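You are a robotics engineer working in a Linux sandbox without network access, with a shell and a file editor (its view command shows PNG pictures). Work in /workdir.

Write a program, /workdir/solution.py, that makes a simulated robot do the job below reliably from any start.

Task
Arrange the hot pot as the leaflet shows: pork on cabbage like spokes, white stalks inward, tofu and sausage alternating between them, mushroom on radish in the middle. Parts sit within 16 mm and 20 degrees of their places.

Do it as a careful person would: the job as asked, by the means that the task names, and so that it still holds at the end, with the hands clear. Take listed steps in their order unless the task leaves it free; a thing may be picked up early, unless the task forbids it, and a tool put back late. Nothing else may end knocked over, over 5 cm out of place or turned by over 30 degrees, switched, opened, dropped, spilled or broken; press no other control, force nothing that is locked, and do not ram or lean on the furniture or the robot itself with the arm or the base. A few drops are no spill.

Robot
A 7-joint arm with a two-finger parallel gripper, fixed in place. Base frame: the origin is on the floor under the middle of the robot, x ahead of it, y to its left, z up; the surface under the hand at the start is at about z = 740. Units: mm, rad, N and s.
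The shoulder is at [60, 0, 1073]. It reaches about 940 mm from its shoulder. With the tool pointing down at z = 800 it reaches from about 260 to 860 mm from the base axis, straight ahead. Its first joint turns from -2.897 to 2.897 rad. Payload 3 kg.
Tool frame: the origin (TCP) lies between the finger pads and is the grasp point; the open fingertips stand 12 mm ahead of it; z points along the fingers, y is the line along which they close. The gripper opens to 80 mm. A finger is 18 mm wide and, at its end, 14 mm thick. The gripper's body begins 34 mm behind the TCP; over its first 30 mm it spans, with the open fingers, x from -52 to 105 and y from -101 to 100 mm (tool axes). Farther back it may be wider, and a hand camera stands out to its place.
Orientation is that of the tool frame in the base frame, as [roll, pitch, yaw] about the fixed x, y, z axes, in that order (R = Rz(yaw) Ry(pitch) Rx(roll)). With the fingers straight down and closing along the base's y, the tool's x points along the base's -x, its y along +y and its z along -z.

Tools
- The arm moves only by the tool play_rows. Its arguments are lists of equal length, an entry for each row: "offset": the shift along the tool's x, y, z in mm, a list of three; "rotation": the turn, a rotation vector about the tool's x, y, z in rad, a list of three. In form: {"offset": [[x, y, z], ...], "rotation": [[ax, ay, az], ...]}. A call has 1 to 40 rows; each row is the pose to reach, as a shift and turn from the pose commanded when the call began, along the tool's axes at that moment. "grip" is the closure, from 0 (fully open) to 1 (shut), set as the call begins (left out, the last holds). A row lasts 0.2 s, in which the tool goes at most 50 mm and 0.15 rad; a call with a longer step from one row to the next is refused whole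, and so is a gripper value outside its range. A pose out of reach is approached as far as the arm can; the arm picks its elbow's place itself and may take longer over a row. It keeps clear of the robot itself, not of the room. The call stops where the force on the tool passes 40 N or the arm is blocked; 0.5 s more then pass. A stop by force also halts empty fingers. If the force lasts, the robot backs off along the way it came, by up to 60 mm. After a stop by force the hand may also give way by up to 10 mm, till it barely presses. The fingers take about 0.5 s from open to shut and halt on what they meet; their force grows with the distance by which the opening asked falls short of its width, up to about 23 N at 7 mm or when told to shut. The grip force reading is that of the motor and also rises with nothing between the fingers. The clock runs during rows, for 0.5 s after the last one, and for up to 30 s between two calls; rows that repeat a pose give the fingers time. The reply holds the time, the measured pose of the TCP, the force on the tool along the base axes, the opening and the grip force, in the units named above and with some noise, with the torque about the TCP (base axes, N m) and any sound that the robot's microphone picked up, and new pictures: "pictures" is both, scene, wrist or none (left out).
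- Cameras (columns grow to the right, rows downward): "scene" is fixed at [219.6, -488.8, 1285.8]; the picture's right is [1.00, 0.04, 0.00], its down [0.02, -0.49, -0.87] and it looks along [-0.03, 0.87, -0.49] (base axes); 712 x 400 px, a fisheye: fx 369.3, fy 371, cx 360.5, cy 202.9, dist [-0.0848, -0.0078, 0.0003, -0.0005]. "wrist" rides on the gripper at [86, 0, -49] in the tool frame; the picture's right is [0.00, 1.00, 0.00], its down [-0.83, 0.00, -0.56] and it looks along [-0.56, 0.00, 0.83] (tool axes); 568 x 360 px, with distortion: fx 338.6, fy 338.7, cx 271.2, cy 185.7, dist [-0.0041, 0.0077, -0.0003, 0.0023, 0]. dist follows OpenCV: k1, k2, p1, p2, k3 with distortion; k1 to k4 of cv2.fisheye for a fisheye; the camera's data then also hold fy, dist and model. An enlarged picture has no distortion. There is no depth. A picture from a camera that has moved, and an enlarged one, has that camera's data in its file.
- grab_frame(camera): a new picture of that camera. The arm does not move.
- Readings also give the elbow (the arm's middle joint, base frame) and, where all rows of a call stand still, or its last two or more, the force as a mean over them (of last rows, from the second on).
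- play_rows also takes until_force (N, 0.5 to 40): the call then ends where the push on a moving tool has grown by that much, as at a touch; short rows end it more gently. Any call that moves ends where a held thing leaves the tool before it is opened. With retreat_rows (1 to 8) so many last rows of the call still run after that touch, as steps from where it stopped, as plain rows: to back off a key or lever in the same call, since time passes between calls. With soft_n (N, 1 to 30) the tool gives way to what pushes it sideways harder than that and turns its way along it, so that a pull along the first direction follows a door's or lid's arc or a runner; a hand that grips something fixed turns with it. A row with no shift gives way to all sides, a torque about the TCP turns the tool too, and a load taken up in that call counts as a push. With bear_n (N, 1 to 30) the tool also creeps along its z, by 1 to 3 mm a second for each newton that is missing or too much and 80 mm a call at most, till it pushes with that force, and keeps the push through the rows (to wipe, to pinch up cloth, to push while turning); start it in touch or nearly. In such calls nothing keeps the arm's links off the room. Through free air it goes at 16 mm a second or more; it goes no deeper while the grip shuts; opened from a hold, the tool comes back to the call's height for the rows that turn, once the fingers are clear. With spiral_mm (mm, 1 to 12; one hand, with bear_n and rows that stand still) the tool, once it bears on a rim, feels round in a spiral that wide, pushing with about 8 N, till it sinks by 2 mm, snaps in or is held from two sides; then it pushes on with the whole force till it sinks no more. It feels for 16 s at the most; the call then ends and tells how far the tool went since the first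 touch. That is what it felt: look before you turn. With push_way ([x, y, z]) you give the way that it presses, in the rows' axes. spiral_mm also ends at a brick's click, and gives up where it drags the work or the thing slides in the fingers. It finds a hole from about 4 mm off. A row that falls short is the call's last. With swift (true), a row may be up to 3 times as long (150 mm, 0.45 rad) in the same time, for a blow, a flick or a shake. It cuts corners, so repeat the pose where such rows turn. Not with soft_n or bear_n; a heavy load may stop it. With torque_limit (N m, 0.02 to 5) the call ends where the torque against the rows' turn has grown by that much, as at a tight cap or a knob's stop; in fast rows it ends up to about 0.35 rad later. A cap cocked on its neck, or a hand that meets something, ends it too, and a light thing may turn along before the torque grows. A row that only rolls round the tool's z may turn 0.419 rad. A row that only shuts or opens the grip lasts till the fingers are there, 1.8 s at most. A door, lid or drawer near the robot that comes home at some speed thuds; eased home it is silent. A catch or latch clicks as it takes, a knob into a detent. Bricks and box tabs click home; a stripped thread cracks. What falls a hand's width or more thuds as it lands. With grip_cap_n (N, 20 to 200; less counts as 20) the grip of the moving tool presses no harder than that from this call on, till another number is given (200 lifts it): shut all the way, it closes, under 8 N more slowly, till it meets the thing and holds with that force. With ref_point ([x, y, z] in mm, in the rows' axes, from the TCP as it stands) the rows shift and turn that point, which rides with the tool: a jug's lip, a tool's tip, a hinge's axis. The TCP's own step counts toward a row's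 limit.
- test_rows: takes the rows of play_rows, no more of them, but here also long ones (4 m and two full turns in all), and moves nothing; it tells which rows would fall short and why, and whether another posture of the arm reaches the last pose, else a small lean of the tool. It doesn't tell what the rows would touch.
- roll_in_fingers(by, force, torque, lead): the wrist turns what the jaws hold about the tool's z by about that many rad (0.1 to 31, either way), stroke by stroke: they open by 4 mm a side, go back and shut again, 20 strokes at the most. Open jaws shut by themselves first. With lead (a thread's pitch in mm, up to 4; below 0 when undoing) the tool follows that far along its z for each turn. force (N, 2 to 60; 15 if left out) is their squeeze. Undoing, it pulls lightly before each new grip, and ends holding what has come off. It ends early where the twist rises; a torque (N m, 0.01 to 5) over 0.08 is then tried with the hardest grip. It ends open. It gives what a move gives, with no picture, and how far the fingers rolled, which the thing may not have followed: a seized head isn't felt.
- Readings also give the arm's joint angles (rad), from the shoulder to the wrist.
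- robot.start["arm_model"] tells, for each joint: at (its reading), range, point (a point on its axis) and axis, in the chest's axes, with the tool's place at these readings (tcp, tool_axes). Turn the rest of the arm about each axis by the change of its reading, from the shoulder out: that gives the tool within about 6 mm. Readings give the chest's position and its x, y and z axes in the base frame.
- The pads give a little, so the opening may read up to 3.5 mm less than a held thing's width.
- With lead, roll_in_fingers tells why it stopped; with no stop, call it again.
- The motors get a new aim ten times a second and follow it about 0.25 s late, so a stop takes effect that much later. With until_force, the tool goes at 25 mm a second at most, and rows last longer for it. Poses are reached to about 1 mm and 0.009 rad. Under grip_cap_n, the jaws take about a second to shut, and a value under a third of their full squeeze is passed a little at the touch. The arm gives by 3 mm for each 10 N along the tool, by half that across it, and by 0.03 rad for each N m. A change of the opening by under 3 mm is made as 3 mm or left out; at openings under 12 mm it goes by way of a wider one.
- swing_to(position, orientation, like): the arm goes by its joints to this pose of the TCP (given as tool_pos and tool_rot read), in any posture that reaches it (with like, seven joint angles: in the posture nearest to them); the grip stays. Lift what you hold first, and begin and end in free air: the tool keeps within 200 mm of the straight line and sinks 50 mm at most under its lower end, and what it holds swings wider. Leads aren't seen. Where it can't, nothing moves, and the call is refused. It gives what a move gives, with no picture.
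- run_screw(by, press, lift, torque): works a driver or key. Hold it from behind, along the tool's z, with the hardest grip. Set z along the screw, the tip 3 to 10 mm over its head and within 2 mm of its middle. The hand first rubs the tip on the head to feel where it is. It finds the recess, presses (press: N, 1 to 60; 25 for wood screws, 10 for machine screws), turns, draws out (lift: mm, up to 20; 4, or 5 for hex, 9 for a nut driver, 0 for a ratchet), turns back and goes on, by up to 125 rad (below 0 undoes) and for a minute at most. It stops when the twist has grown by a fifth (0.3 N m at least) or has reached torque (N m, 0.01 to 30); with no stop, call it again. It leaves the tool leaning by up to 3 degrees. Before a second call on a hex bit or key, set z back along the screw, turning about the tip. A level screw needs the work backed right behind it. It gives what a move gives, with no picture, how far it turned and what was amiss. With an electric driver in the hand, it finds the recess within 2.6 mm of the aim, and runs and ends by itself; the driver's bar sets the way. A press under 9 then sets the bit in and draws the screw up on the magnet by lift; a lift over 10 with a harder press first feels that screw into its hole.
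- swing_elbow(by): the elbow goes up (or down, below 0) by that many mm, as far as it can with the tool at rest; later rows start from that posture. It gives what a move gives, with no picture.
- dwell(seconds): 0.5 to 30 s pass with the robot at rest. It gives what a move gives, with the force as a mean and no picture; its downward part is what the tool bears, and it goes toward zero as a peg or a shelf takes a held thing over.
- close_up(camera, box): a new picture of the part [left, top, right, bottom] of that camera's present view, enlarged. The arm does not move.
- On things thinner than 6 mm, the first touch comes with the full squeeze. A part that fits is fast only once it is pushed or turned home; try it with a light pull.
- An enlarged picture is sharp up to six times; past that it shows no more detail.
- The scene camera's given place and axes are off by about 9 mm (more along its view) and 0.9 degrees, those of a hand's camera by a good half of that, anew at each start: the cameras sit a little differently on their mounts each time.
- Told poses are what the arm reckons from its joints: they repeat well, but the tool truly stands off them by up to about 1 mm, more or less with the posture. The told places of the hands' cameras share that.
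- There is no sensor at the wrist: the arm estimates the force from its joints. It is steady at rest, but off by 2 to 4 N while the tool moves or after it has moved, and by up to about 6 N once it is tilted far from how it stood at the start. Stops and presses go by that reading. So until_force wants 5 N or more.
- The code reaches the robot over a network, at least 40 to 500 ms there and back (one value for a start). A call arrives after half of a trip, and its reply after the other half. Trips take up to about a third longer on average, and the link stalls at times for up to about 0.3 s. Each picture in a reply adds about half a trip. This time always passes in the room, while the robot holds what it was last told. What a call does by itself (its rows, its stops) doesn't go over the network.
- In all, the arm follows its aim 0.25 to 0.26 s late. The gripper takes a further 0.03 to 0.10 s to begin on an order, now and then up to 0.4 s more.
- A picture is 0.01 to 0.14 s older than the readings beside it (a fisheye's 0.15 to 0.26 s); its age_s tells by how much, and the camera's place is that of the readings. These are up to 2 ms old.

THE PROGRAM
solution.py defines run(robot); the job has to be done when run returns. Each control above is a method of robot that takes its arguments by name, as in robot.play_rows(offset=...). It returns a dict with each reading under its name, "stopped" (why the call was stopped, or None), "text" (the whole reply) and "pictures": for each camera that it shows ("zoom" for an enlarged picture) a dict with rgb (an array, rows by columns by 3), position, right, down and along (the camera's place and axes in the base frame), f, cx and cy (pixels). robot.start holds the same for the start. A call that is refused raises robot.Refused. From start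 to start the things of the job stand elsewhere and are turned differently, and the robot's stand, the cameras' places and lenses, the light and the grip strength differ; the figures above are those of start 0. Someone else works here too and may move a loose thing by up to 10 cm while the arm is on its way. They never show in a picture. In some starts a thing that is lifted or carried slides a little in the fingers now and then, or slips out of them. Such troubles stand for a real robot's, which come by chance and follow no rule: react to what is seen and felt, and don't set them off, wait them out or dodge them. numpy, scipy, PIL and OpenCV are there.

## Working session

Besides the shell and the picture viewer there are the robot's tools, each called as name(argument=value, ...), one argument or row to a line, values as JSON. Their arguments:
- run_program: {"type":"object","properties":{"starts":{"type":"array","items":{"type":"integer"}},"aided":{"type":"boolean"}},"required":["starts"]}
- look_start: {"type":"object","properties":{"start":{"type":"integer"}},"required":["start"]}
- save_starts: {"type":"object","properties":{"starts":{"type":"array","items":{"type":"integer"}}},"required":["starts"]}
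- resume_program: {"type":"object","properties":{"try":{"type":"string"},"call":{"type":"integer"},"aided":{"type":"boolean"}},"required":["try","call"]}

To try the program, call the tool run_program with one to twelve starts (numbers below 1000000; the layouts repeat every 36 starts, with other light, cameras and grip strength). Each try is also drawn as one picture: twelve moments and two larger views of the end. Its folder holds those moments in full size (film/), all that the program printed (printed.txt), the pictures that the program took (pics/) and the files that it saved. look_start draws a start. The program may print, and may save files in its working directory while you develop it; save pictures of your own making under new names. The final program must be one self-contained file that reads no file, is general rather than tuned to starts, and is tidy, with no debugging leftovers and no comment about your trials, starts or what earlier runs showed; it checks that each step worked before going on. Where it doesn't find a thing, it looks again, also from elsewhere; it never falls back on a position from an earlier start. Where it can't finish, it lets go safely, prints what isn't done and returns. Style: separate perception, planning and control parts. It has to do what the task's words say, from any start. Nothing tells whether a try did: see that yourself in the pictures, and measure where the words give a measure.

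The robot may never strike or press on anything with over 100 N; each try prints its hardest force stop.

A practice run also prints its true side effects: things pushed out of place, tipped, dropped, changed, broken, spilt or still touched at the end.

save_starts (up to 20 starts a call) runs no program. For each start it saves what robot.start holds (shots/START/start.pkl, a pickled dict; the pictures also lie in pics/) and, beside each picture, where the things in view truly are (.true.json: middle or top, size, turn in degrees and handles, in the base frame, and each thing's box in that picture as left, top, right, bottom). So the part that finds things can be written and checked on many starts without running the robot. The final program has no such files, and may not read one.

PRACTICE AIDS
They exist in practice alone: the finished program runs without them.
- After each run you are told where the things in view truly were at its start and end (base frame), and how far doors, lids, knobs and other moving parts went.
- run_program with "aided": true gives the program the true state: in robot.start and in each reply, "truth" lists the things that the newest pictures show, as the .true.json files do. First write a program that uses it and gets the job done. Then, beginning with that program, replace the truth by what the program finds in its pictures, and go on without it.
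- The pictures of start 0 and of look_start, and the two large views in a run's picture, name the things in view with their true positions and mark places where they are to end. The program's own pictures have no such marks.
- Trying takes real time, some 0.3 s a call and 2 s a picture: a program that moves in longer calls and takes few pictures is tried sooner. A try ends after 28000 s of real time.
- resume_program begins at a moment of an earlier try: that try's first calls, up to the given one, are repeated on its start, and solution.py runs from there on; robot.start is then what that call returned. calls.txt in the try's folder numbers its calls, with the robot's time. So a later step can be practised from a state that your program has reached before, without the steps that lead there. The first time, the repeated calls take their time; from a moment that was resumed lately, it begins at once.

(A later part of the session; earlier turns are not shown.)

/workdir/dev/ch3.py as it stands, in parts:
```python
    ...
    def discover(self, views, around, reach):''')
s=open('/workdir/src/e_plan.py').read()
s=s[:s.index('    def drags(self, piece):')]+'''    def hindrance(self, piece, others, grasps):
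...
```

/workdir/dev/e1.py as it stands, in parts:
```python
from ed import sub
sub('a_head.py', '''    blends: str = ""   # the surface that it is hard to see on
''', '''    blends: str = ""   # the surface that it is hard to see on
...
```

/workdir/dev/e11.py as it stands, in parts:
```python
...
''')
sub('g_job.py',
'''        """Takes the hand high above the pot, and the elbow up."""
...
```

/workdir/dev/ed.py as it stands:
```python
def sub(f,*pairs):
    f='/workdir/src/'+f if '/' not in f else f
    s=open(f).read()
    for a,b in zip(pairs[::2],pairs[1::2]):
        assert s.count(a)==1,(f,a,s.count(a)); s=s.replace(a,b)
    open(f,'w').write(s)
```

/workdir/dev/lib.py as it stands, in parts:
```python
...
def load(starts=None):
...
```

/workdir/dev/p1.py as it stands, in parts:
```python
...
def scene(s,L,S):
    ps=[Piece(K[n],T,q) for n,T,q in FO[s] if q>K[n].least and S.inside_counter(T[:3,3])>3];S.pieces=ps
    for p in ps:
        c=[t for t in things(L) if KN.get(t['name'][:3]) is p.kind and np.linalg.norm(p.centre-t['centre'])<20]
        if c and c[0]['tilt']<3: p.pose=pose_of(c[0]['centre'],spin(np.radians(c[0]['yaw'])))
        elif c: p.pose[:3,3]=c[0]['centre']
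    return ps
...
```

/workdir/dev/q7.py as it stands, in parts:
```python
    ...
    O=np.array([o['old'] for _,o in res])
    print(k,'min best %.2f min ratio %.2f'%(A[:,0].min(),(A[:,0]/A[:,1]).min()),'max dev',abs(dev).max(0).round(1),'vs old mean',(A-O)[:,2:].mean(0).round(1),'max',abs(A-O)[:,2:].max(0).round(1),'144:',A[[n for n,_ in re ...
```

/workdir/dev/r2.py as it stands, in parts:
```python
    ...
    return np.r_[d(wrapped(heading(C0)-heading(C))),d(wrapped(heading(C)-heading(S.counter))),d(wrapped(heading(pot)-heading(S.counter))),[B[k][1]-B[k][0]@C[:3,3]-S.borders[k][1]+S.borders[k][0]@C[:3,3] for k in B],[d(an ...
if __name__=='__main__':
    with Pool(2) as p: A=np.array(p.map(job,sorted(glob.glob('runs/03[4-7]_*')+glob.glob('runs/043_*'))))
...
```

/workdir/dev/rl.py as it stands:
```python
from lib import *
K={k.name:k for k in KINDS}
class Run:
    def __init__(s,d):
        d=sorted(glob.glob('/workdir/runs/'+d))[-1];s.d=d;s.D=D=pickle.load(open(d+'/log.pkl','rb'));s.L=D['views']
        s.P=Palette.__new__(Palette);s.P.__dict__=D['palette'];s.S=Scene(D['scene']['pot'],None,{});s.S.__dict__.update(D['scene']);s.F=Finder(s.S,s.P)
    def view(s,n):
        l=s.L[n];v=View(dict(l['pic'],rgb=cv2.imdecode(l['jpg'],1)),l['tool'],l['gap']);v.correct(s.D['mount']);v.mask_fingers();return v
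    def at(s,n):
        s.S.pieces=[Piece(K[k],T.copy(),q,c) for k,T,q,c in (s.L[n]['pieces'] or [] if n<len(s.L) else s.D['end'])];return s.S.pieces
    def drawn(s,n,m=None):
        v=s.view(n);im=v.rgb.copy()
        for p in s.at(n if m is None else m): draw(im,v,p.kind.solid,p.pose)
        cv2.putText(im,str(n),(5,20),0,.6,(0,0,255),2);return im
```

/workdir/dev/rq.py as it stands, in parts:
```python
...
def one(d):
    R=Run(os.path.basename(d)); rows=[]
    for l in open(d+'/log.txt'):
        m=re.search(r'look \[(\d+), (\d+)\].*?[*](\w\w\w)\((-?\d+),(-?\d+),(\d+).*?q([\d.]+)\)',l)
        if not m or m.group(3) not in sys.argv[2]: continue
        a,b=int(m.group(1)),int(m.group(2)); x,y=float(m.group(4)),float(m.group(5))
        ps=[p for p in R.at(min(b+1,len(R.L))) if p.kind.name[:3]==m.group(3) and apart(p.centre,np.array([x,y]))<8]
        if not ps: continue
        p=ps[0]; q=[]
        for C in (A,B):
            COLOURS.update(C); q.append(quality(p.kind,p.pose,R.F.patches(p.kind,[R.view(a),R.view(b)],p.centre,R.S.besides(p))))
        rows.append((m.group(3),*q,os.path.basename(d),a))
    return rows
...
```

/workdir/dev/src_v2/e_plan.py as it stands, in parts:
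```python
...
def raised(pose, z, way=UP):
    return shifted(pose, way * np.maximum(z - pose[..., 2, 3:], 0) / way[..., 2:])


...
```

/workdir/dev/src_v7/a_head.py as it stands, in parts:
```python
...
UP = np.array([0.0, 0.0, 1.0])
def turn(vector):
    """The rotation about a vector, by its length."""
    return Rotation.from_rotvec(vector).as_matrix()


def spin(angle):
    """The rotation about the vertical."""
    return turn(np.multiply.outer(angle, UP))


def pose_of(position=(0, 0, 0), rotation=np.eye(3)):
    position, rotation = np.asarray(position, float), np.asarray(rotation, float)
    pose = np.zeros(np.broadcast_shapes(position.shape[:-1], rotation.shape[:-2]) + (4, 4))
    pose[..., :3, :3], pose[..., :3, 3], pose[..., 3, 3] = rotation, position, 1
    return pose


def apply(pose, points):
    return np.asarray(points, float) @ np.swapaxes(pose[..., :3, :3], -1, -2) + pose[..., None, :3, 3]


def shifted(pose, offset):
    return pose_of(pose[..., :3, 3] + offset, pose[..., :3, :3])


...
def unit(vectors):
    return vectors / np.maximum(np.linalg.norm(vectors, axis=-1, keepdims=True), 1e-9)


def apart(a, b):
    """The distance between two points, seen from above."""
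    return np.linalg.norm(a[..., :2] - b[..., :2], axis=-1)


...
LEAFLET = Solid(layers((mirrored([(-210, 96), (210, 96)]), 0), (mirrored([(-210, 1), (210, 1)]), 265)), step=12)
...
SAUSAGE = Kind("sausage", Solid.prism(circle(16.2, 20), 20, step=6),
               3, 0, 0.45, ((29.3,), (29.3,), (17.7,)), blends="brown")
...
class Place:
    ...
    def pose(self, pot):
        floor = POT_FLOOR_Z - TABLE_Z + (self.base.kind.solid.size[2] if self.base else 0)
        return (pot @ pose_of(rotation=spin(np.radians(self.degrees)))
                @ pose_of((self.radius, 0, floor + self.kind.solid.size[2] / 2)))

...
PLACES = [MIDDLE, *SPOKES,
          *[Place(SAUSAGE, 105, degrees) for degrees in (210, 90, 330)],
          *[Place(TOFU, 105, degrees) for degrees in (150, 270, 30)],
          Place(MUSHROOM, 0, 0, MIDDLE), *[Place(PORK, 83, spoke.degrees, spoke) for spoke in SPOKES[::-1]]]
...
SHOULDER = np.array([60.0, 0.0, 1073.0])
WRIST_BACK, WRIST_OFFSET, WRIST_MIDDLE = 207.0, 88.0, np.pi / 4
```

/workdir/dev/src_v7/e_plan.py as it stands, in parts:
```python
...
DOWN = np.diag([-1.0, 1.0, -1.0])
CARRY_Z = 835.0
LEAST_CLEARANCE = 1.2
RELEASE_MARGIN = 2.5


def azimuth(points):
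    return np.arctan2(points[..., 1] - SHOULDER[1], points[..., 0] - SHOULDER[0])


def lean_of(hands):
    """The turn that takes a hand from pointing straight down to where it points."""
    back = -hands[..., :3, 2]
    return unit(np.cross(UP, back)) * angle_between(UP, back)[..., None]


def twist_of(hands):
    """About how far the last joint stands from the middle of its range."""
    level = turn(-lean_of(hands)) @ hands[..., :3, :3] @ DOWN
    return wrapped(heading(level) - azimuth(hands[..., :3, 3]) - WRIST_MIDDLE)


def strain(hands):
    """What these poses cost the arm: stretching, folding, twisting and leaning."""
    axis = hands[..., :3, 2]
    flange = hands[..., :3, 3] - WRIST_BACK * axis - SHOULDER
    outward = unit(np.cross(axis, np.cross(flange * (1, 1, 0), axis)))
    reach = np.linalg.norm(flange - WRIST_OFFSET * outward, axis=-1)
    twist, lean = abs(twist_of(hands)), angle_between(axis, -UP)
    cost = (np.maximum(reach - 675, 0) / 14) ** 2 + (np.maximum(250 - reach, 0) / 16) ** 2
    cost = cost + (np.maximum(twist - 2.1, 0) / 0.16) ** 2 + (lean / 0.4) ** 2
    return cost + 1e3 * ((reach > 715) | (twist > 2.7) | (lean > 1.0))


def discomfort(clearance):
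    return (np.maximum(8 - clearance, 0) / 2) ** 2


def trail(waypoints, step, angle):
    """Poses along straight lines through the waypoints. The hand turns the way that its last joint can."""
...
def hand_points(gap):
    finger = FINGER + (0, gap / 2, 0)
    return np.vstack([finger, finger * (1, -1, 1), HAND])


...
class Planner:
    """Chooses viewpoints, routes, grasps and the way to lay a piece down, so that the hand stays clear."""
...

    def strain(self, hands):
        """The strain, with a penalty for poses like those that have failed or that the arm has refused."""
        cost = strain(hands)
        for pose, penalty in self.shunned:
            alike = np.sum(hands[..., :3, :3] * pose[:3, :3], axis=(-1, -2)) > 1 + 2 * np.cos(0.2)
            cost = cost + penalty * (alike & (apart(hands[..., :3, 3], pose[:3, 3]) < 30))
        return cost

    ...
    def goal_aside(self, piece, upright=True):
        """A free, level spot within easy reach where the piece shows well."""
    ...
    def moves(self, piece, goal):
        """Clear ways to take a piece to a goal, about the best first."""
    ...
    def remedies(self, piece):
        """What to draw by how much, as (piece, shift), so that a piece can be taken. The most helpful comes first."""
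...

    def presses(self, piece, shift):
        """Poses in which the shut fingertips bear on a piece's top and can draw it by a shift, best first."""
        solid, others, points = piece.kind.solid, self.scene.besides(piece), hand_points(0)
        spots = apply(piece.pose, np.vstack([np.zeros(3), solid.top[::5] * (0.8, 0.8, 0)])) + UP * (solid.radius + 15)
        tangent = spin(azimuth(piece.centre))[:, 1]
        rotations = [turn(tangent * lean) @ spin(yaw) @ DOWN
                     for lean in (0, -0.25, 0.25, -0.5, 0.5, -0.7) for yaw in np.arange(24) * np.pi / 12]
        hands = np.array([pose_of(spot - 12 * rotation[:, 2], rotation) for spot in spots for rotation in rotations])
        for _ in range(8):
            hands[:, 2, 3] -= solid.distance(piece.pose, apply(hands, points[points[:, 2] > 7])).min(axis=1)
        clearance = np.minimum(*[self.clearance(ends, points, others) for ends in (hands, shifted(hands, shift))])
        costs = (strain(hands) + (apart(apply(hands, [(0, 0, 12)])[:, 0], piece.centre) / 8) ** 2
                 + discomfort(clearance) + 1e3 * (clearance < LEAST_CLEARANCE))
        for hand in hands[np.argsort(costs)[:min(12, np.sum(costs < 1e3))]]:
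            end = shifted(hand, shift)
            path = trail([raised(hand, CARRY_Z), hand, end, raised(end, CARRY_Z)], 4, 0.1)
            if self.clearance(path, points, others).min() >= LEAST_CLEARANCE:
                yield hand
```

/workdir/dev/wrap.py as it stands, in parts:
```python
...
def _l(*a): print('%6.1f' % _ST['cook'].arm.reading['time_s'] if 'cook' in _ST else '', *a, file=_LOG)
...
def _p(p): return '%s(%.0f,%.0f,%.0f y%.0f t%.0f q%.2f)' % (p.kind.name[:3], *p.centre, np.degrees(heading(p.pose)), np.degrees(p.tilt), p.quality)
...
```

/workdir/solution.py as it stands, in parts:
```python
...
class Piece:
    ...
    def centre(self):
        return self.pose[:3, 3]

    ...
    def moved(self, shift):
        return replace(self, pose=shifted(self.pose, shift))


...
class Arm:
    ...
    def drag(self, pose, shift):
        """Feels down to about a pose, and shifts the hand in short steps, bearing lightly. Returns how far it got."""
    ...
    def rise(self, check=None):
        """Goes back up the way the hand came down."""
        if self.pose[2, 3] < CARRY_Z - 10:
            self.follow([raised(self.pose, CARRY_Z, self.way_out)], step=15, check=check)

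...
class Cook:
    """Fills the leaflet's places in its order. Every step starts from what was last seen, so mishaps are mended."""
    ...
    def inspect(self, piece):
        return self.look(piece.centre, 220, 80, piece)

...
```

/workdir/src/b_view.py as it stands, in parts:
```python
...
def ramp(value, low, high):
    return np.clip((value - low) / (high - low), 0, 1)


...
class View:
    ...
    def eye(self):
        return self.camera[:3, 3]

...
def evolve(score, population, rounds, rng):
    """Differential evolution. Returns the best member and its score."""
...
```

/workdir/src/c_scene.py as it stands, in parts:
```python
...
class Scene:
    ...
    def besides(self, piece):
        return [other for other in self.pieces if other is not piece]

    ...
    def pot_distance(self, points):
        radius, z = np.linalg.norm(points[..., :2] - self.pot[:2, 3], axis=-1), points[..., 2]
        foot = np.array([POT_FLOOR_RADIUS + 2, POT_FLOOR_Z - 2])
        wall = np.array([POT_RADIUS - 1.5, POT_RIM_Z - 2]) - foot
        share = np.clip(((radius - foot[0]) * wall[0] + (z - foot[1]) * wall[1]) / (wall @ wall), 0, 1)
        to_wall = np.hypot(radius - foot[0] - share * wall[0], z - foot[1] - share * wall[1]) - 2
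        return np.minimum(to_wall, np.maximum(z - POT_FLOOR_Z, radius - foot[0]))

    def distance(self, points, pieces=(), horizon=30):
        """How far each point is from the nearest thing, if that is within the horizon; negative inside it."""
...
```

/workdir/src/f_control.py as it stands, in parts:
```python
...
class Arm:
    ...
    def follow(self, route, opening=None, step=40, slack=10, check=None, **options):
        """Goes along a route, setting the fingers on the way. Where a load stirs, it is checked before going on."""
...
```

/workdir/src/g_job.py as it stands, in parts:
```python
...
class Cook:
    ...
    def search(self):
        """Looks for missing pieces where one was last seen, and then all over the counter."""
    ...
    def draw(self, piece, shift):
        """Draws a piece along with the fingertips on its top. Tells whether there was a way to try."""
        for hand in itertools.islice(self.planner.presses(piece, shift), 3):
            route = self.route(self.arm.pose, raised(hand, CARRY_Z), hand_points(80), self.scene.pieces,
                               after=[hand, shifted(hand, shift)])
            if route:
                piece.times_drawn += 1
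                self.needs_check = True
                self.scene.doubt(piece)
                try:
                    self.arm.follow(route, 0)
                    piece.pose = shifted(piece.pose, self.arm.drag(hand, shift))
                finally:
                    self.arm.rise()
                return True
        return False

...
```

```bash
cd /workdir/dev; cat > e12.py <<'E'
from ed import sub
s=open('/workdir/src/e_plan.py').read()
i=s.index('    def presses(self, piece, shift):')
s=s[:i]+'''    def press(self, piece, shift, opening, sides):
        """The best pose in which the fingertips on these sides bear on a piece and can draw it by a shift, or None."""
        solid, others, points = piece.kind.solid, self.scene.besides(piece), hand_points(opening)
        tips = points[points[:, 2] > 7]
        bearing = tips[np.isin(np.repeat((1, -1), len(tips) // 2), sides)]

        def hands(x):
            poses = pose_of(rotation=turn(x[:, [3, 4, 2]] * (1, 1, 0)) @ spin(x[:, 2]) @ DOWN)
            turned = apply(poses, bearing)
            lowness = np.exp(-turned[..., 2:])
            spots = apply(piece.pose, x[:, :3] * (1, 1, 0)) + UP * (solid.radius + 15)
            poses = shifted(poses, spots - (turned * lowness).sum(axis=1) / lowness.sum(axis=1))
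            for _ in range(8):
                poses[:, 2, 3] -= solid.distance(piece.pose, apply(poses, tips)).min(axis=1)
            return poses

        def score(x):
            poses, spots = hands(x), x[:, :3] * (1, 1, 0)
            clearance = np.minimum(*[self.clearance(ends, points, others) for ends in (poses, shifted(poses, shift))])
            return -(self.strain(poses) + (np.linalg.norm(spots, axis=1) / 8) ** 2 + discomfort(clearance)
                     + 1e3 * ((clearance < LEAST_CLEARANCE) | (solid.distance(np.eye(4), spots) > -4)))

        starts = self.rng.normal(size=(600, 5)) * (*solid.size[:2] / 6, 2, 0.4, 0.4)
        best, value = evolve(score, starts[np.argsort(-score(starts))[:30]], 30, self.rng)
        hand = hands(best[None])[0]
        path = trail([raised(hand, CARRY_Z), hand, shifted(hand, shift), raised(shifted(hand, shift), CARRY_Z)], 4, 0.1)
        return hand if value > -1e3 and self.clearance(path, points, others).min() >= LEAST_CLEARANCE else None

    def presses(self, piece, shift):
        """Poses and openings for drawing a piece: with shut fingers or, as that reaches farther, with one open one."""
        far = apart(piece.centre, SHOULDER) > 840
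        for opening, sides in [(0, (1, -1))] * 2 + [(80, (1,)), (80, (-1,))] * far:
            hand = self.press(piece, shift, opening, sides)
            if hand is not None:
                yield hand, opening
'''
open('/workdir/src/e_plan.py','w').write(s)
sub('g_job.py','''        for hand in itertools.islice(self.planner.presses(piece, shift), 3):
''','''        for hand, opening in self.planner.presses(piece, shift):
''','''                    self.arm.follow(route, 0)
''','''                    self.arm.follow(route, opening)
''')
E
python3 e12.py; cd ..; cat > dev/r5.py <<'E'
from rl import *
import re
from multiprocessing import Pool
src=open('/workdir/dev/src_v7/e_plan.py').read();old=src[src.index('    def presses(self'):]
exec('class Old(Planner):\n'+old)
def cases():
    for f in sorted(glob.glob('runs/01[6-9]*/log.txt')+glob.glob('runs/03[4-7]*/log.txt')):
        if 'start124' in f or '037_start144' in f: continue
        n=None;k=0
        for l in open(f):
            m=re.search(r'look \[(\d+), (\d+)\]',l)
            if m:n=int(m[2])
            m=re.search(r'DRAW (\w+) \w+\((-?\d+),(-?\d+),(\d+).*\[(.*)\]',l)
            if m and k<4: k+=1;yield f.split('/')[1],n,m[1],np.array([float(x) for x in m.groups()[1:4]]),np.array(m[5].split(),float)
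def job(c):
    d,n,ok,at,sh=c
    try: R=Run(d);ps=R.at(n+1)
    except Exception as e: return d+' '+repr(e)[:40]
    p=min(ps,key=lambda p:np.linalg.norm(p.centre-at));out='%s %s %s t%.0f %s'%(d,n,p.kind.name[:3],np.degrees(p.tilt),ok)
    for P in (Old,Planner):
        PL=P(R.S);t=time.time();h=next(PL.presses(p,sh),None);t=time.time()-t;g=0
        if isinstance(h,tuple): h,g=h
        if h is None: out+=' | None %.1fs'%t;continue
        cl=min(PL.clearance(np.array([h,shifted(h,sh)]),hand_points(g),R.S.besides(p)))
        out+=' | g%d lean %.2f off %.0f z %.0f cl %.1f st %.1f %.1fs'%(g,np.linalg.norm(lean_of(h)),apart(apply(h,[(0,0,12)])[0],p.centre),h[2,3],cl,strain(h),t)
    return out
if __name__=='__main__':
    with Pool(2) as pool: print(*pool.map(job,list(cases())),sep='\n')
E
export OMP_NUM_THREADS=1 OPENBLAS_NUM_THREADS=1; time python3 dev/r5.py
```

```text
multiprocessing.pool.RemoteTraceback: 
"""
Traceback (most recent call last):
  File "/workdir/dev/r5.py", line 21, in job
    PL=P(R.S);t=time.time();h=next(PL.presses(p,sh),None);t=time.time()-t;g=0
                              ~~~~^^^^^^^^^^^^^^^^^^^^^^^
  File "/workdir/src/e_plan.py", line 455, in presses
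    for opening, sides in [(0, (1, -1))] * 2 + [(80, (1,)), (80, (-1,))] * far:
                                               ~~~~~~~~~~~~~~~~~~~~~~~~~~^~~~~
TypeError: can't multiply sequence by non-int of type 'numpy.bool'
"""

The above exception was the direct cause of the following exception:

Traceback (most recent call last):
  File "/workdir/dev/r5.py", line 28, in <module>
    with Pool(2) as pool: print(*pool.map(job,list(cases())),sep='\n')
                                 ~~~~~~~~^^^^^^^^^^^^^^^^^^^
TypeError: can't multiply sequence by non-int of type 'numpy.bool'

real	0m5.112s
user	0m7.921s
sys	0m0.785s
```

```bash
cd /workdir/dev; python3 - <<'E'
from ed import sub
sub('e_plan.py','''        far = apart(piece.centre, SHOULDER) > 840
        for opening, sides in [(0, (1, -1))] * 2 + [(80, (1,)), (80, (-1,))] * far:
''','''        shut, spread = [(0, (1, -1))], [(80, (1,)), (80, (-1,))]
        for opening, sides in shut + (spread if apart(piece.centre, SHOULDER) > 840 else shut):
''')
E
cd ..; export OMP_NUM_THREADS=1 OPENBLAS_NUM_THREADS=1; time python3 dev/r5.py
```

```text
017_start4 28 cab t92 True | g0 lean 0.00 off 0 z 793 cl 10.0 st 0.0 0.9s | g0 lean 0.00 off 0 z 793 cl 10.0 st 0.0 0.4s
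017_start4 32 cab t90 True | g0 lean 0.00 off 0 z 793 cl 10.0 st 0.0 1.2s | g0 lean 0.00 off 0 z 793 cl 10.0 st 0.0 0.5s
017_start4 38 cab t89 True | g0 lean 0.00 off 0 z 793 cl 10.0 st 0.0 0.9s | g0 lean 0.00 off 0 z 794 cl 10.0 st 0.0 0.4s
018_start6 18 cab t0 True | g0 lean 0.00 off 0 z 774 cl 9.4 st 0.0 1.5s | g0 lean 0.00 off 0 z 774 cl 9.2 st 0.0 0.6s
018_start6 28 cab t0 True | g0 lean 0.00 off 0 z 774 cl 10.0 st 0.0 1.2s | g0 lean 0.00 off 0 z 774 cl 10.0 st 0.0 0.6s
018_start6 40 sau t0 True | g0 lean 0.25 off 3 z 781 cl 5.7 st 0.4 1.2s | g0 lean 0.27 off 7 z 781 cl 6.6 st 0.4 0.7s
019_start10 354 por t78 True | g0 lean 0.25 off 6 z 792 cl 7.1 st 0.4 2.4s | g0 lean 0.13 off 6 z 793 cl 5.7 st 0.1 1.1s
019_start10 360 cab t0 True | None 2.5s | None 2.7s
019_start10 454 por t75 True | g0 lean 0.00 off 6 z 791 cl 8.5 st 0.0 2.4s | g0 lean 0.07 off 5 z 790 cl 8.0 st 0.0 1.1s
019_start10 462 por t91 True | g0 lean 0.50 off 18 z 791 cl 3.5 st 1.6 2.6s | None 2.6s
019_start12 103 cab t0 True | g0 lean 0.00 off 0 z 774 cl 9.8 st 0.0 1.8s | g0 lean 0.01 off 0 z 774 cl 10.0 st 0.0 0.9s
019_start12 131 cab t0 True | g0 lean 0.00 off 0 z 774 cl 10.0 st 0.0 1.6s | g0 lean 0.00 off 0 z 774 cl 10.0 st 0.0 0.8s
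019_start12 145 sau t0 True | g0 lean 0.00 off 11 z 778 cl 3.6 st 0.0 1.7s | g0 lean 0.20 off 16 z 781 cl 7.4 st 0.3 1.0s
019_start12 157 cab t0 True | g0 lean 0.00 off 0 z 774 cl 10.0 st 0.0 2.1s | g0 lean 0.00 off 0 z 774 cl 10.0 st 0.0 0.9s
019_start9 61 cab t0 True | g0 lean 0.00 off 0 z 768 cl 10.0 st 0.0 0.6s | g0 lean 0.00 off 0 z 768 cl 10.0 st 0.0 0.6s
019_start9 97 cab t0 True | g0 lean 0.00 off 0 z 774 cl 8.1 st 0.0 1.6s | g0 lean 0.00 off 0 z 774 cl 9.4 st 0.0 0.9s
019_start9 103 sau t0 True | g0 lean 0.00 off 3 z 778 cl 7.3 st 0.0 1.3s | g0 lean 0.04 off 3 z 779 cl 8.0 st 0.0 0.8s
019_start9 201 tof t0 True | g0 lean 0.00 off 0 z 782 cl 10.0 st 0.0 2.2s | g0 lean 0.00 off 0 z 782 cl 10.0 st 0.0 0.9s
034_start51 154 por t87 True | g0 lean 0.50 off 1 z 787 cl 10.0 st 2.8 0.6s | g0 lean 0.63 off 6 z 786 cl 8.8 st 3.0 0.4s
034_start72 51 cab t0 True | g0 lean 0.00 off 0 z 780 cl 10.0 st 0.0 0.8s | g0 lean 0.00 off 0 z 780 cl 10.0 st 0.0 0.4s
035_start109 130 por t24 True | g0 lean 0.00 off 0 z 784 cl 10.0 st 0.0 0.5s | g0 lean 0.00 off 0 z 781 cl 10.0 st 0.0 0.3s
035_start109 134 por t19 True | g0 lean 0.00 off 0 z 779 cl 10.0 st 0.0 0.5s | g0 lean 0.00 off 0 z 778 cl 10.0 st 0.0 0.4s
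035_start109 138 por t23 True | g0 lean 0.00 off 0 z 782 cl 10.0 st 0.0 0.6s | g0 lean 0.00 off 0 z 780 cl 10.0 st 0.0 0.4s
035_start109 142 por t23 True | g0 lean 0.00 off 0 z 782 cl 10.0 st 0.0 0.5s | g0 lean 0.00 off 0 z 780 cl 10.0 st 0.0 0.4s
035_start110 138 por t0 True | g0 lean 0.00 off 0 z 776 cl 10.0 st 0.0 1.0s | g0 lean 0.00 off 0 z 776 cl 10.0 st 0.0 0.5s
035_start123 129 por t24 True | g0 lean 0.25 off 0 z 785 cl 10.0 st 1.1 0.6s | g0 lean 0.35 off 6 z 783 cl 10.0 st 0.8 0.3s
036_start145 56 cab t0 True | g0 lean 0.25 off 0 z 772 cl 7.6 st 0.4 0.6s | g0 lean 0.29 off 10 z 771 cl 7.9 st 0.6 0.3s
036_start145 60 cab t0 True | g0 lean 0.25 off 0 z 771 cl 10.0 st 0.4 0.5s | g0 lean 0.16 off 5 z 769 cl 10.0 st 0.2 0.3s
036_start145 144 por t24 True | g0 lean 0.00 off 0 z 784 cl 10.0 st 0.0 0.6s | g0 lean 0.00 off 0 z 781 cl 10.0 st 0.0 0.3s
036_start145 148 por t19 True | g0 lean 0.00 off 0 z 779 cl 10.0 st 0.0 0.5s | g0 lean 0.00 off 0 z 779 cl 10.0 st 0.0 0.3s
037_start146 130 por t0 True | g0 lean 0.00 off 0 z 776 cl 10.0 st 0.0 0.9s | g0 lean 0.00 off 0 z 776 cl 10.0 st 0.0 0.5s
037_start159 139 por t25 True | g0 lean 0.50 off 0 z 788 cl 10.0 st 1.6 0.6s | g0 lean 0.50 off 5 z 784 cl 10.0 st 1.7 0.3s
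037_start159 143 por t21 True | g0 lean 0.25 off 0 z 784 cl 10.0 st 0.6 0.6s | g0 lean 0.31 off 6 z 781 cl 10.0 st 0.6 0.4s
037_start159 147 por t22 True | g0 lean 0.25 off 0 z 781 cl 10.0 st 0.4 0.5s | g0 lean 0.15 off 5 z 782 cl 10.0 st 0.2 0.3s
real	0m34.247s
user	0m58.426s
sys	0m2.274s
```

```bash
cd /workdir; sed -i 's/(reach > 715)/(reach > 717)/' src/e_plan.py; cat > dev/r3.py <<'E'
from rl import *
R=Run('046_start30');S=R.S;ps=R.at(14);PL=Planner(S)
s=min((p for p in ps if p.kind is SAUSAGE),key=lambda p:apart(p.centre,np.array([820,313])))
S.pieces=[p for p in ps if p.kind is not SAUSAGE or p is s]
def reach(h):
    axis = h[..., :3, 2]; flange = h[..., :3, 3] - WRIST_BACK * axis - SHOULDER
    outward = unit(np.cross(axis, np.cross(flange * (1, 1, 0), axis)))
    return np.linalg.norm(flange - WRIST_OFFSET * outward, axis=-1)
for az in (azimuth(np.array([901,335])),azimuth(np.array([901,200]))):
  for r in (885,895,905,910,915,920,925,930,935):
    s.pose=pose_of([60+r*np.cos(az),r*np.sin(az),750]);s.setbacks=1
    t=time.time();m=next(PL.moves(s,PL.goal_aside(s)),None)
    rem=PL.remedies(s);hs=list(PL.presses(s,rem[0][1])) if rem else []
    print(r,'move',m and (int(reach(m.pick)),'%.2f'%np.linalg.norm(lean_of(m.pick))),'rem',len(rem),rem and rem[0][1],*['| g%d %.0f lean %.2f tw %.1f'%(g,reach(h),np.linalg.norm(lean_of(h)),twist_of(h)) for h,g in hs],round(time.time()-t))
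E
export OMP_NUM_THREADS=1 OPENBLAS_NUM_THREADS=1; python3 dev/r3.py
```

```text
885 move None rem 14 [-25.  -43.3   0. ] | g0 713 lean 0.62 tw 0.1 | g80 714 lean 0.56 tw -0.7 | g80 702 lean 0.70 tw 2.3 5
895 move None rem 20 [-25.  -43.3   0. ] | g80 711 lean 0.69 tw 2.2 5
905 move None rem 16 [-25.  -43.3   0. ] 4
910 move None rem 11 [-25.  -43.3   0. ] 5
915 move None rem 9 [-25.  -43.3   0. ] 4
920 move None rem 9 [-25.  -43.3   0. ] 5
925 move None rem 9 [-25.  -43.3   0. ] 5
930 move None rem 9 [-25.  -43.3   0. ] 5
935 move None rem 9 [-25.  -43.3   0. ] 4
885 move (715, '0.79') rem 13 [-50.   0.   0.] | g0 701 lean 0.79 tw 2.1 | g80 696 lean 0.88 tw 2.2 | g80 697 lean 0.81 tw 2.1 5
895 move (716, '0.79') rem 14 [-50.   0.   0.] | g0 709 lean 0.82 tw 2.2 | g80 701 lean 0.92 tw 2.2 | g80 699 lean 0.81 tw 1.7 4
905 move None rem 17 [-50.   0.   0.] | g0 714 lean 0.84 tw 2.1 | g80 709 lean 0.93 tw 2.2 | g80 717 lean 0.81 tw -0.9 4
910 move None rem 17 [-50.   0.   0.] | g80 712 lean 0.97 tw 2.5 4
915 move None rem 18 [-50.   0.   0.] | g80 716 lean 0.89 tw 2.4 4
920 move None rem 18 [-50.   0.   0.] | g80 716 lean 0.81 tw 2.7 4
925 move None rem 18 [-50.   0.   0.] 4
930 move None rem 18 [-50.   0.   0.] 4
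935 move None rem 18 [-50.   0.   0.] 4
```

```bash
cd /workdir/dev; python3 - <<'E'
from ed import sub
sub('e_plan.py','''        starts = self.rng.normal(size=(600, 5)) * (*solid.size[:2] / 6, 2, 0.4, 0.4)
        best, value = evolve(score, starts[np.argsort(-score(starts))[:30]], 30, self.rng)
''','''        starts = self.rng.normal(size=(900, 5)) * (*solid.size[:2] / 6, 2, 0.35, 0.35)
        starts[:, 3:] -= spin(azimuth(piece.centre))[:2, 1] * 0.8 * ramp(apart(piece.centre, SHOULDER), 750, 890)
        best, value = evolve(score, starts[np.argsort(-score(starts))[:40]], 50, self.rng)
''','''    cost = cost + (np.maximum(twist - 2.1, 0) / 0.16) ** 2 + (lean / 0.4) ** 2
''','''    cost = cost + 3 * np.maximum(reach - 714, 0) + (np.maximum(twist - 2.1, 0) / 0.16) ** 2 + (lean / 0.4) ** 2
''')
E
cd ..; export OMP_NUM_THREADS=1 OPENBLAS_NUM_THREADS=1; python3 dev/r3.py
```

```text
885 move None rem 14 [-25.  -43.3   0. ] | g0 711 lean 0.63 tw 0.2 | g80 709 lean 0.55 tw -0.9 | g80 697 lean 0.72 tw 2.3 6
895 move None rem 20 [-25.  -43.3   0. ] | g0 709 lean 0.92 tw 2.6 | g80 713 lean 0.58 tw -0.9 | g80 711 lean 0.68 tw 2.2 6
905 move None rem 16 [-25.  -43.3   0. ] | g80 714 lean 0.75 tw 2.1 6
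910 move None rem 11 [-25.  -43.3   0. ] | g80 714 lean 0.78 tw 2.1 7
915 move None rem 9 [-25.  -43.3   0. ] 7
920 move None rem 9 [-25.  -43.3   0. ] 6
925 move None rem 9 [-25.  -43.3   0. ] 6
930 move None rem 9 [-25.  -43.3   0. ] 6
935 move None rem 9 [-25.  -43.3   0. ] 6
885 move (711, '0.80') rem 13 [-50.   0.   0.] | g0 701 lean 0.78 tw 2.1 | g80 696 lean 0.85 tw 2.2 | g80 693 lean 0.82 tw 2.1 6
895 move (716, '0.79') rem 14 [-50.   0.   0.] | g0 707 lean 0.81 tw 2.1 | g80 702 lean 0.90 tw 2.2 | g80 698 lean 0.91 tw 1.8 6
905 move None rem 17 [-50.   0.   0.] | g0 714 lean 0.86 tw 2.2 | g80 708 lean 0.94 tw 2.2 | g80 709 lean 0.83 tw 2.1 6
910 move None rem 17 [-50.   0.   0.] | g80 711 lean 0.94 tw 2.2 | g80 710 lean 0.85 tw 2.1 8
915 move None rem 18 [-50.   0.   0.] | g80 714 lean 0.97 tw 2.3 | g80 712 lean 0.88 tw 2.1 11
920 move None rem 18 [-50.   0.   0.] | g80 714 lean 0.97 tw 2.5 12
925 move None rem 18 [-50.   0.   0.] | g80 715 lean 0.99 tw 2.6 11
930 move None rem 18 [-50.   0.   0.] 10
935 move None rem 18 [-50.   0.   0.] 11
```

```bash
cd /workdir/dev; python3 - <<'E'
from ed import sub
sub('e_plan.py','''    def strain(self, hands):
        """The strain, with a penalty for poses like those that have failed or that the arm has refused."""
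        cost = strain(hands)
''','''    def wrist_room(self, hands):
        """How near the wrist comes to anything. It hangs low where the hand leans away from the shoulder."""
        axis = hands[..., None, :3, 2]
        flange = hands[..., None, :3, 3] - WRIST_BACK * axis
        left = unit(np.cross(flange - SHOULDER, axis))
        balls = flange - WRIST_OFFSET * np.cross(axis, left) + left * WRIST_BALLS[:, None]
        return self.scene.distance(balls, self.scene.pieces, horizon=70).min(axis=-1) - WRIST_RADIUS

    def strain(self, hands):
        """The strain, with a penalty where the wrist lacks room and for poses like those that have not worked."""
        cost = strain(hands) + discomfort(self.wrist_room(hands)) + 1e3 * (self.wrist_room(hands) < 2)
''')
sub('a_head.py','''WRIST_BACK, WRIST_OFFSET, WRIST_MIDDLE = 207.0, 88.0, np.pi / 4
''','''WRIST_BACK, WRIST_OFFSET, WRIST_MIDDLE = 207.0, 88.0, np.pi / 4
WRIST_BALLS, WRIST_RADIUS = np.array([-15.0, 45.0, 100.0]), 54.0  # the wrist's housing, along its axis to the left
''')
sub('e_plan.py','''        cost = strain(hands) + discomfort(self.wrist_room(hands)) + 1e3 * (self.wrist_room(hands) < 2)
''','''        room = self.wrist_room(hands)
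        cost = strain(hands) + discomfort(room) + 1e3 * (room < 2)
''')
E
cd ..; cat > dev/r6.py <<'E'
from rl import *
rows=[]
for dd in sorted(glob.glob('runs/03[4-7]_*')+glob.glob('runs/04[36]_*')):
    R=Run(dd[5:]);PL=Planner(R.S)
    for n,l in enumerate(R.L):
        if l['by']=='carry' and l['move']:
            ps=R.at(n);k,g,put=l['move']
            p=min((p for p in ps if p.kind.name==k),key=lambda p:apart((p.pose@g)[:3,3],l['tool'][:3,3]))
            for w,h in (('pick',p.pose@g),('put',put)):
                rows.append((float(PL.wrist_room(h)),dd[5:],n,k,w,round(float(np.linalg.norm(lean_of(h))),2),int(apart(h[:3,3],SHOULDER))))
rows.sort();print(len(rows));print(*rows[:25],sep='\n')
E
export OMP_NUM_THREADS=1 OPENBLAS_NUM_THREADS=1; python3 dev/r6.py; python3 dev/r3.py
```

```text
2798
(-36.91817792024876, '037_start150', 101, 'tofu', 'put', 0.88, 551)
(-35.21667742747596, '036_start114', 93, 'tofu', 'put', 0.89, 553)
(-30.07206123808752, '046_start30', 85, 'tofu', 'put', 0.9, 646)
(-28.60203051487951, '034_start72', 112, 'tofu', 'put', 0.91, 628)
(-23.602017167472795, '037_start151', 61, 'sausage', 'pick', 0.79, 879)
(-13.171633401555937, '046_start30', 67, 'sausage', 'pick', 0.79, 881)
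(-2.88124108922068, '035_start115', 61, 'sausage', 'pick', 0.79, 880)
(4.428057704112689, '034_start80', 101, 'sausage', 'pick', 0.35, 785)
(5.7690305305960905, '034_start55', 77, 'sausage', 'pick', 0.75, 638)
(6.859177486895533, '036_start127', 83, 'sausage', 'put', 0.86, 642)
(12.989210952644612, '035_start115', 61, 'sausage', 'put', 0.66, 663)
(14.783744548358413, '034_start54', 68, 'sausage', 'pick', 0.46, 658)
(16.0, '034_start51', 13, 'radish', 'pick', 0.52, 830)
(16.0, '034_start51', 13, 'radish', 'put', 0.48, 599)
(16.0, '034_start51', 19, 'cabbage', 'pick', 0.0, 502)
(16.0, '034_start51', 19, 'cabbage', 'put', 0.0, 612)
(16.0, '034_start51', 25, 'cabbage', 'pick', 0.0, 634)
(16.0, '034_start51', 25, 'cabbage', 'put', 0.0, 528)
(16.0, '034_start51', 31, 'cabbage', 'pick', 0.0, 652)
(16.0, '034_start51', 31, 'cabbage', 'put', 0.0, 677)
(16.0, '034_start51', 37, 'cabbage', 'pick', 0.0, 527)
(16.0, '034_start51', 37, 'cabbage', 'put', 0.0, 518)
(16.0, '034_start51', 43, 'cabbage', 'pick', 0.0, 708)
(16.0, '034_start51', 43, 'cabbage', 'put', 0.0, 669)
(16.0, '034_start51', 49, 'cabbage', 'pick', 0.3, 568)
885 move None rem 14 [-25.  -43.3   0. ] | g0 711 lean 0.63 tw 0.2 | g80 709 lean 0.60 tw -0.7 | g80 701 lean 0.73 tw 2.3 10
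895 move None rem 20 [-25.  -43.3   0. ] | g0 707 lean 0.93 tw 2.7 | g80 714 lean 0.61 tw -0.8 | g80 709 lean 0.76 tw 2.2 9
905 move None rem 16 [-25.  -43.3   0. ] | g80 713 lean 0.76 tw 2.1 10
910 move None rem 11 [-25.  -43.3   0. ] | g80 715 lean 0.72 tw 2.1 10
915 move None rem 9 [-25.  -43.3   0. ] 9
920 move None rem 9 [-25.  -43.3   0. ] 8
925 move None rem 9 [-25.  -43.3   0. ] 8
930 move None rem 9 [-25.  -43.3   0. ] 7
935 move None rem 9 [-25.  -43.3   0. ] 8
885 move (710, '0.79') rem 13 [-50.   0.   0.] | g0 703 lean 0.72 tw 2.1 | g80 697 lean 0.85 tw 2.2 | g80 699 lean 0.72 tw 2.2 10
895 move (716, '0.79') rem 14 [-50.   0.   0.] | g0 710 lean 0.72 tw 2.2 | g80 702 lean 0.90 tw 2.2 | g80 709 lean 0.70 tw -0.8 9
905 move None rem 17 [-50.   0.   0.] | g80 708 lean 0.93 tw 2.2 | g80 714 lean 0.87 tw -1.0 10
910 move None rem 17 [-50.   0.   0.] | g80 712 lean 0.95 tw 2.2 10
915 move None rem 18 [-50.   0.   0.] | g80 713 lean 0.94 tw 2.3 11
920 move None rem 18 [-50.   0.   0.] | g80 714 lean 1.00 tw 2.4 9
925 move None rem 18 [-50.   0.   0.] | g80 716 lean 0.98 tw 2.6 10
930 move None rem 18 [-50.   0.   0.] 11
935 move None rem 18 [-50.   0.   0.] 11
```

```bash
cd /workdir; cat > dev/r7.py <<'E'
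from rl import *
for d,n,w in (('037_start150',101,1),('046_start30',85,1),('034_start72',112,1),('037_start151',61,0),('046_start30',67,0),('035_start115',61,0),('034_start80',101,0)):
    R=Run(d);S=R.S;l=R.L[n];ps=R.at(n);k,g,put=l['move']
    p=min((p for p in ps if p.kind.name==k),key=lambda p:apart((p.pose@g)[:3,3],l['tool'][:3,3]))
    h=put if w else p.pose@g
    axis=h[:3,2];fl=h[:3,3]-207*axis;left=unit(np.cross(fl-SHOULDER,axis));B=fl-88*np.cross(axis,left)+left*WRIST_BALLS[:,None]
    A=spin(-azimuth(h[:3,3]))
    print(d,n,'lean(rad,tan)',(A@lean_of(h))[:2],'left',A@left,'z',B[:,2].round(),'all',S.distance(B,ps,70).round(),'pot',S.pot_distance(B).round(),'leaf',LEAFLET.distance(S.leaflet,B).round(),'call',l['call'])
E
export OMP_NUM_THREADS=1 OPENBLAS_NUM_THREADS=1; python3 dev/r7.py; python3 - <<'E'
import pickle,glob
s=pickle.load(open(sorted(glob.glob('/workdir/shots/*/start.pkl'))[0],'rb'));print(s['arm_model'],s['joint angles'])
E
```

```text
037_start150 101 lean(rad,tan) [-0.34 -0.81] left [-0.38  0.59 -0.71] z [889. 847. 808.] all [70. 61. 17.] pot [104.  61.  17.] leaf [387. 365. 345.] call 435
046_start30 85 lean(rad,tan) [-0.61 -0.67] left [-0.36  0.52 -0.78] z [904. 858. 815.] all [70. 70. 24.] pot [120.  70.  24.] leaf [335. 333. 331.] call 370
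034_start72 112 lean(rad,tan) [-0.64 -0.64] left [-0.37  0.5  -0.78] z [906. 859. 816.] all [70. 70. 25.] pot [124.  73.  25.] leaf [362. 361. 359.] call 499
037_start151 61 lean(rad,tan) [-0.37 -0.69] left [-0.19  0.81 -0.55] z [880. 847. 817.] all [70. 55. 30.] pot [130.  76.  30.] leaf [285. 251. 219.] call 254
046_start30 67 lean(rad,tan) [-0.09 -0.78] left [-0.06  0.98 -0.18] z [854. 843. 833.] all [70. 67. 41.] pot [167. 116.  74.] leaf [215. 186. 160.] call 282
035_start115 61 lean(rad,tan) [-0.03 -0.78] left [-0.02  1.   -0.06] z [850. 846. 843.] all [70. 54. 51.] pot [120.  82.  58.] leaf [305. 266. 230.] call 254
034_start80 101 lean(rad,tan) [-0.35 -0.  ] left [-0.13  0.93 -0.34] z [975. 954. 936.] all [70. 70. 58.] pot [229. 208. 190.] leaf [157. 106.  58.] call 402
{'at': [0.55885, -0.31974, 0.01239, 2.41606, 0.00471, 1.04563, 0.5681], 'range': [[-2.86234, 2.86234], [-1.72788, 1.72788], [-2.86234, 2.86234], [0.10472, 3.03687], [-2.86234, 2.86234], [-0.57596, 3.12414], [-3.64774, 2.07694]], 'point': [[60.0, 0.0, 0.0], [60.0, 0.0, 0.0], [-24.2, -52.7, 300.0], [41.6, -10.3, 325.9], [356.3, 191.1, 204.7], [356.3, 191.1, 204.7], [430.4, 238.5, 97.6]], 'axis': [[0.0, 0.0, 1.0], [-0.5302, 0.8479, 0.0], [-0.2665, -0.1667, 0.9493], [-0.5402, 0.8415, -0.0039], [0.7291, 0.4657, -0.5016], [-0.5382, 0.8428, 0.0001], [-0.0003, 0.0, -1.0]], 'slides': [False, False, False, False, False, False, False], 'tcp': [430.4, 238.5, -2.4], 'tool_axes': [[-1.0, -0.0003, 0.0003], [-0.0003, 1.0, 0.0], [-0.0003, 0.0, -1.0]]} [0.559, -0.319, 0.012, 2.416, 0.005, 1.045, 0.567]
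```

```bash
cd /workdir/dev; python3 - <<'E'
from ed import sub
sub('e_plan.py','''        """How near the wrist comes to anything. It hangs low where the hand leans away from the shoulder."""
''','''        """How near the wrist of the stretched arm comes to anything. It hangs low where the hand leans outward."""
''','''        room = self.wrist_room(hands)
        cost = strain(hands) + discomfort(room) + 1e3 * (room < 2)
''','''        cost, stretched = strain(hands), apart(hands[..., :3, 3], SHOULDER) > STRETCH
        if stretched.any():
            room = self.wrist_room(hands)
            cost = cost + stretched * (discomfort(room) + 1e3 * (room < LEAST_CLEARANCE))
''','''RELEASE_MARGIN = 2.5
''','''RELEASE_MARGIN = 2.5
STRETCH = 820.0  # from this far off the shoulder's axis on, the arm is nearly straight
''','apart(piece.centre, SHOULDER) > 840','apart(piece.centre, SHOULDER) > STRETCH')
sub('a_head.py','np.array([-15.0, 45.0, 100.0]), 54.0','np.array([-15.0, 35.0, 80.0]), 48.0')
E
cd ..; export OMP_NUM_THREADS=1 OPENBLAS_NUM_THREADS=1; python3 dev/r6.py | head -12 | awk -F, '$NF+0>800'; cat > dev/x_far.py <<'E'


# ---- development: shoves the farthest piece outward with the fingertips, then lets the program fetch it
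_sv = Cook.survey
def _shove(c):
    _sv(c)
    if _ST.get('shoved'): return
    _ST['shoved'] = 1
    far = sorted((p for p in c.scene.pieces), key=lambda p: -apart(p.centre, SHOULDER))
    for p in far[:2]:
        c.inspect(p)
        az = azimuth(p.centre); out = spin(az)[:, 0]; r0 = apart(p.centre, SHOULDER)
        for goal in (915, 910, 905, 900):
            shift = out * (goal - r0); got = None
            for opening, sides in ((80, (1,)), (80, (-1,)), (0, (1, -1))):
                hand = c.planner.press(p.moved(shift), -shift, opening, sides)
                if hand is None: continue
                h0 = shifted(hand, -shift)
                route = c.route(c.arm.pose, raised(h0, CARRY_Z), hand_points(80), c.scene.pieces, after=[h0, hand])
                _l('SHOVE', _p(p), goal, opening, route is not None)
                if route: got = h0; break
            if got is not None: break
        if got is None: continue
        c.arm.follow(route, opening); p.pose = shifted(p.pose, c.arm.drag(got, shift)); _l('  joints', c.arm.reading['joint angles']); c.arm.rise(); c.inspect(p)
        _l('SHOVED to r %.0f' % apart(p.centre, SHOULDER))
    PLACES[:] = [pl for pl in PLACES if pl.kind in [p.kind for p in far[:2]] and not pl.base]
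Cook.survey = _shove
E
dev/build.sh; cat dev/x_far.py >> solution.py; python3 - <<'E'
import sys;sys.path.insert(0,'/workdir/dev')
from rl import *
seen=set()
for dd in sorted(glob.glob('runs/03[4-7]_*')+glob.glob('runs/046_*')):
    lay=int(dd.split('start')[1])%36
    if lay in seen: continue
    seen.add(lay);R=Run(dd[5:]);ps=R.at(17);f=sorted(ps,key=lambda p:-apart(p.centre,SHOULDER))[:2]
    print(lay,[(p.kind.name[:3],int(apart(p.centre,SHOULDER)),int(p.centre[2]),int(np.degrees(p.tilt))) for p in f],end='; ')
E
```

```text
2798
(-12.079284197661082, '037_start151', 61, 'sausage', 'pick', 0.79, 879)
(-3.5692012430956765, '046_start30', 67, 'sausage', 'pick', 0.79, 881)
(4.29575130657679, '035_start115', 61, 'sausage', 'pick', 0.79, 880)
(22.0, '034_start51', 13, 'radish', 'pick', 0.52, 830)
2164 solution.py
15 [('por', 852, 755, 19), ('sau', 793, 762, 0)]; 18 [('rad', 780, 749, 0), ('sau', 714, 750, 0)]; 19 [('sau', 824, 750, 0), ('por', 807, 755, 26)]; 0 [('sau', 877, 750, 0), ('sau', 840, 768, 41)]; 1 [('sau', 781, 756, 26), ('sau', 778, 750, 0)]; 2 [('sau', 849, 757, 45), ('por', 807, 751, 25)]; 4 [('sau', 846, 755, 32), ('tof', 784, 764, 0)]; 5 [('mus', 770, 761, 0), ('sau', 752, 756, 37)]; 8 [('sau', 783, 757, 46), ('tof', 748, 758, 21)]; 9 [('por', 835, 746, 0), ('sau', 785, 757, 46)]; 10 [('sau', 762, 757, 41), ('sau', 732, 750, 0)]; 11 [('sau', 866, 757, 49), ('tof', 805, 757, 19)]; 3 [('sau', 760, 756, 34), ('tof', 751, 758, 35)]; 7 [('sau', 886, 750, 0), ('sau', 867, 769, 42)]; 16 [('sau', 846, 757, 40), ('por', 765, 757, 25)]; 6 [('sau', 848, 762, 0), ('tof', 844, 756, 90)]; 12 [('sau', 832, 750, 0), ('tof', 785, 757, 18)]; 13 [('tof', 837, 760, 31), ('sau', 823, 750, 0)]; 14 [('sau', 772, 762, 0), ('sau', 750, 769, 45)]; 17 [('sau', 822, 769, 42), ('sau',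 812, 757, 44)]; 20 [('sau', 828, 750, 0), ('sau', 786, 768, 36)]; 21 [('mus', 784, 763, 7), ('sau', 777, 756, 39)]; 25 [('sau', 840, 750, 0), ('tof', 834, 757, 17)]; 30 [('sau', 879, 756, 34), ('tof', 835, 758, 35)]; 
```

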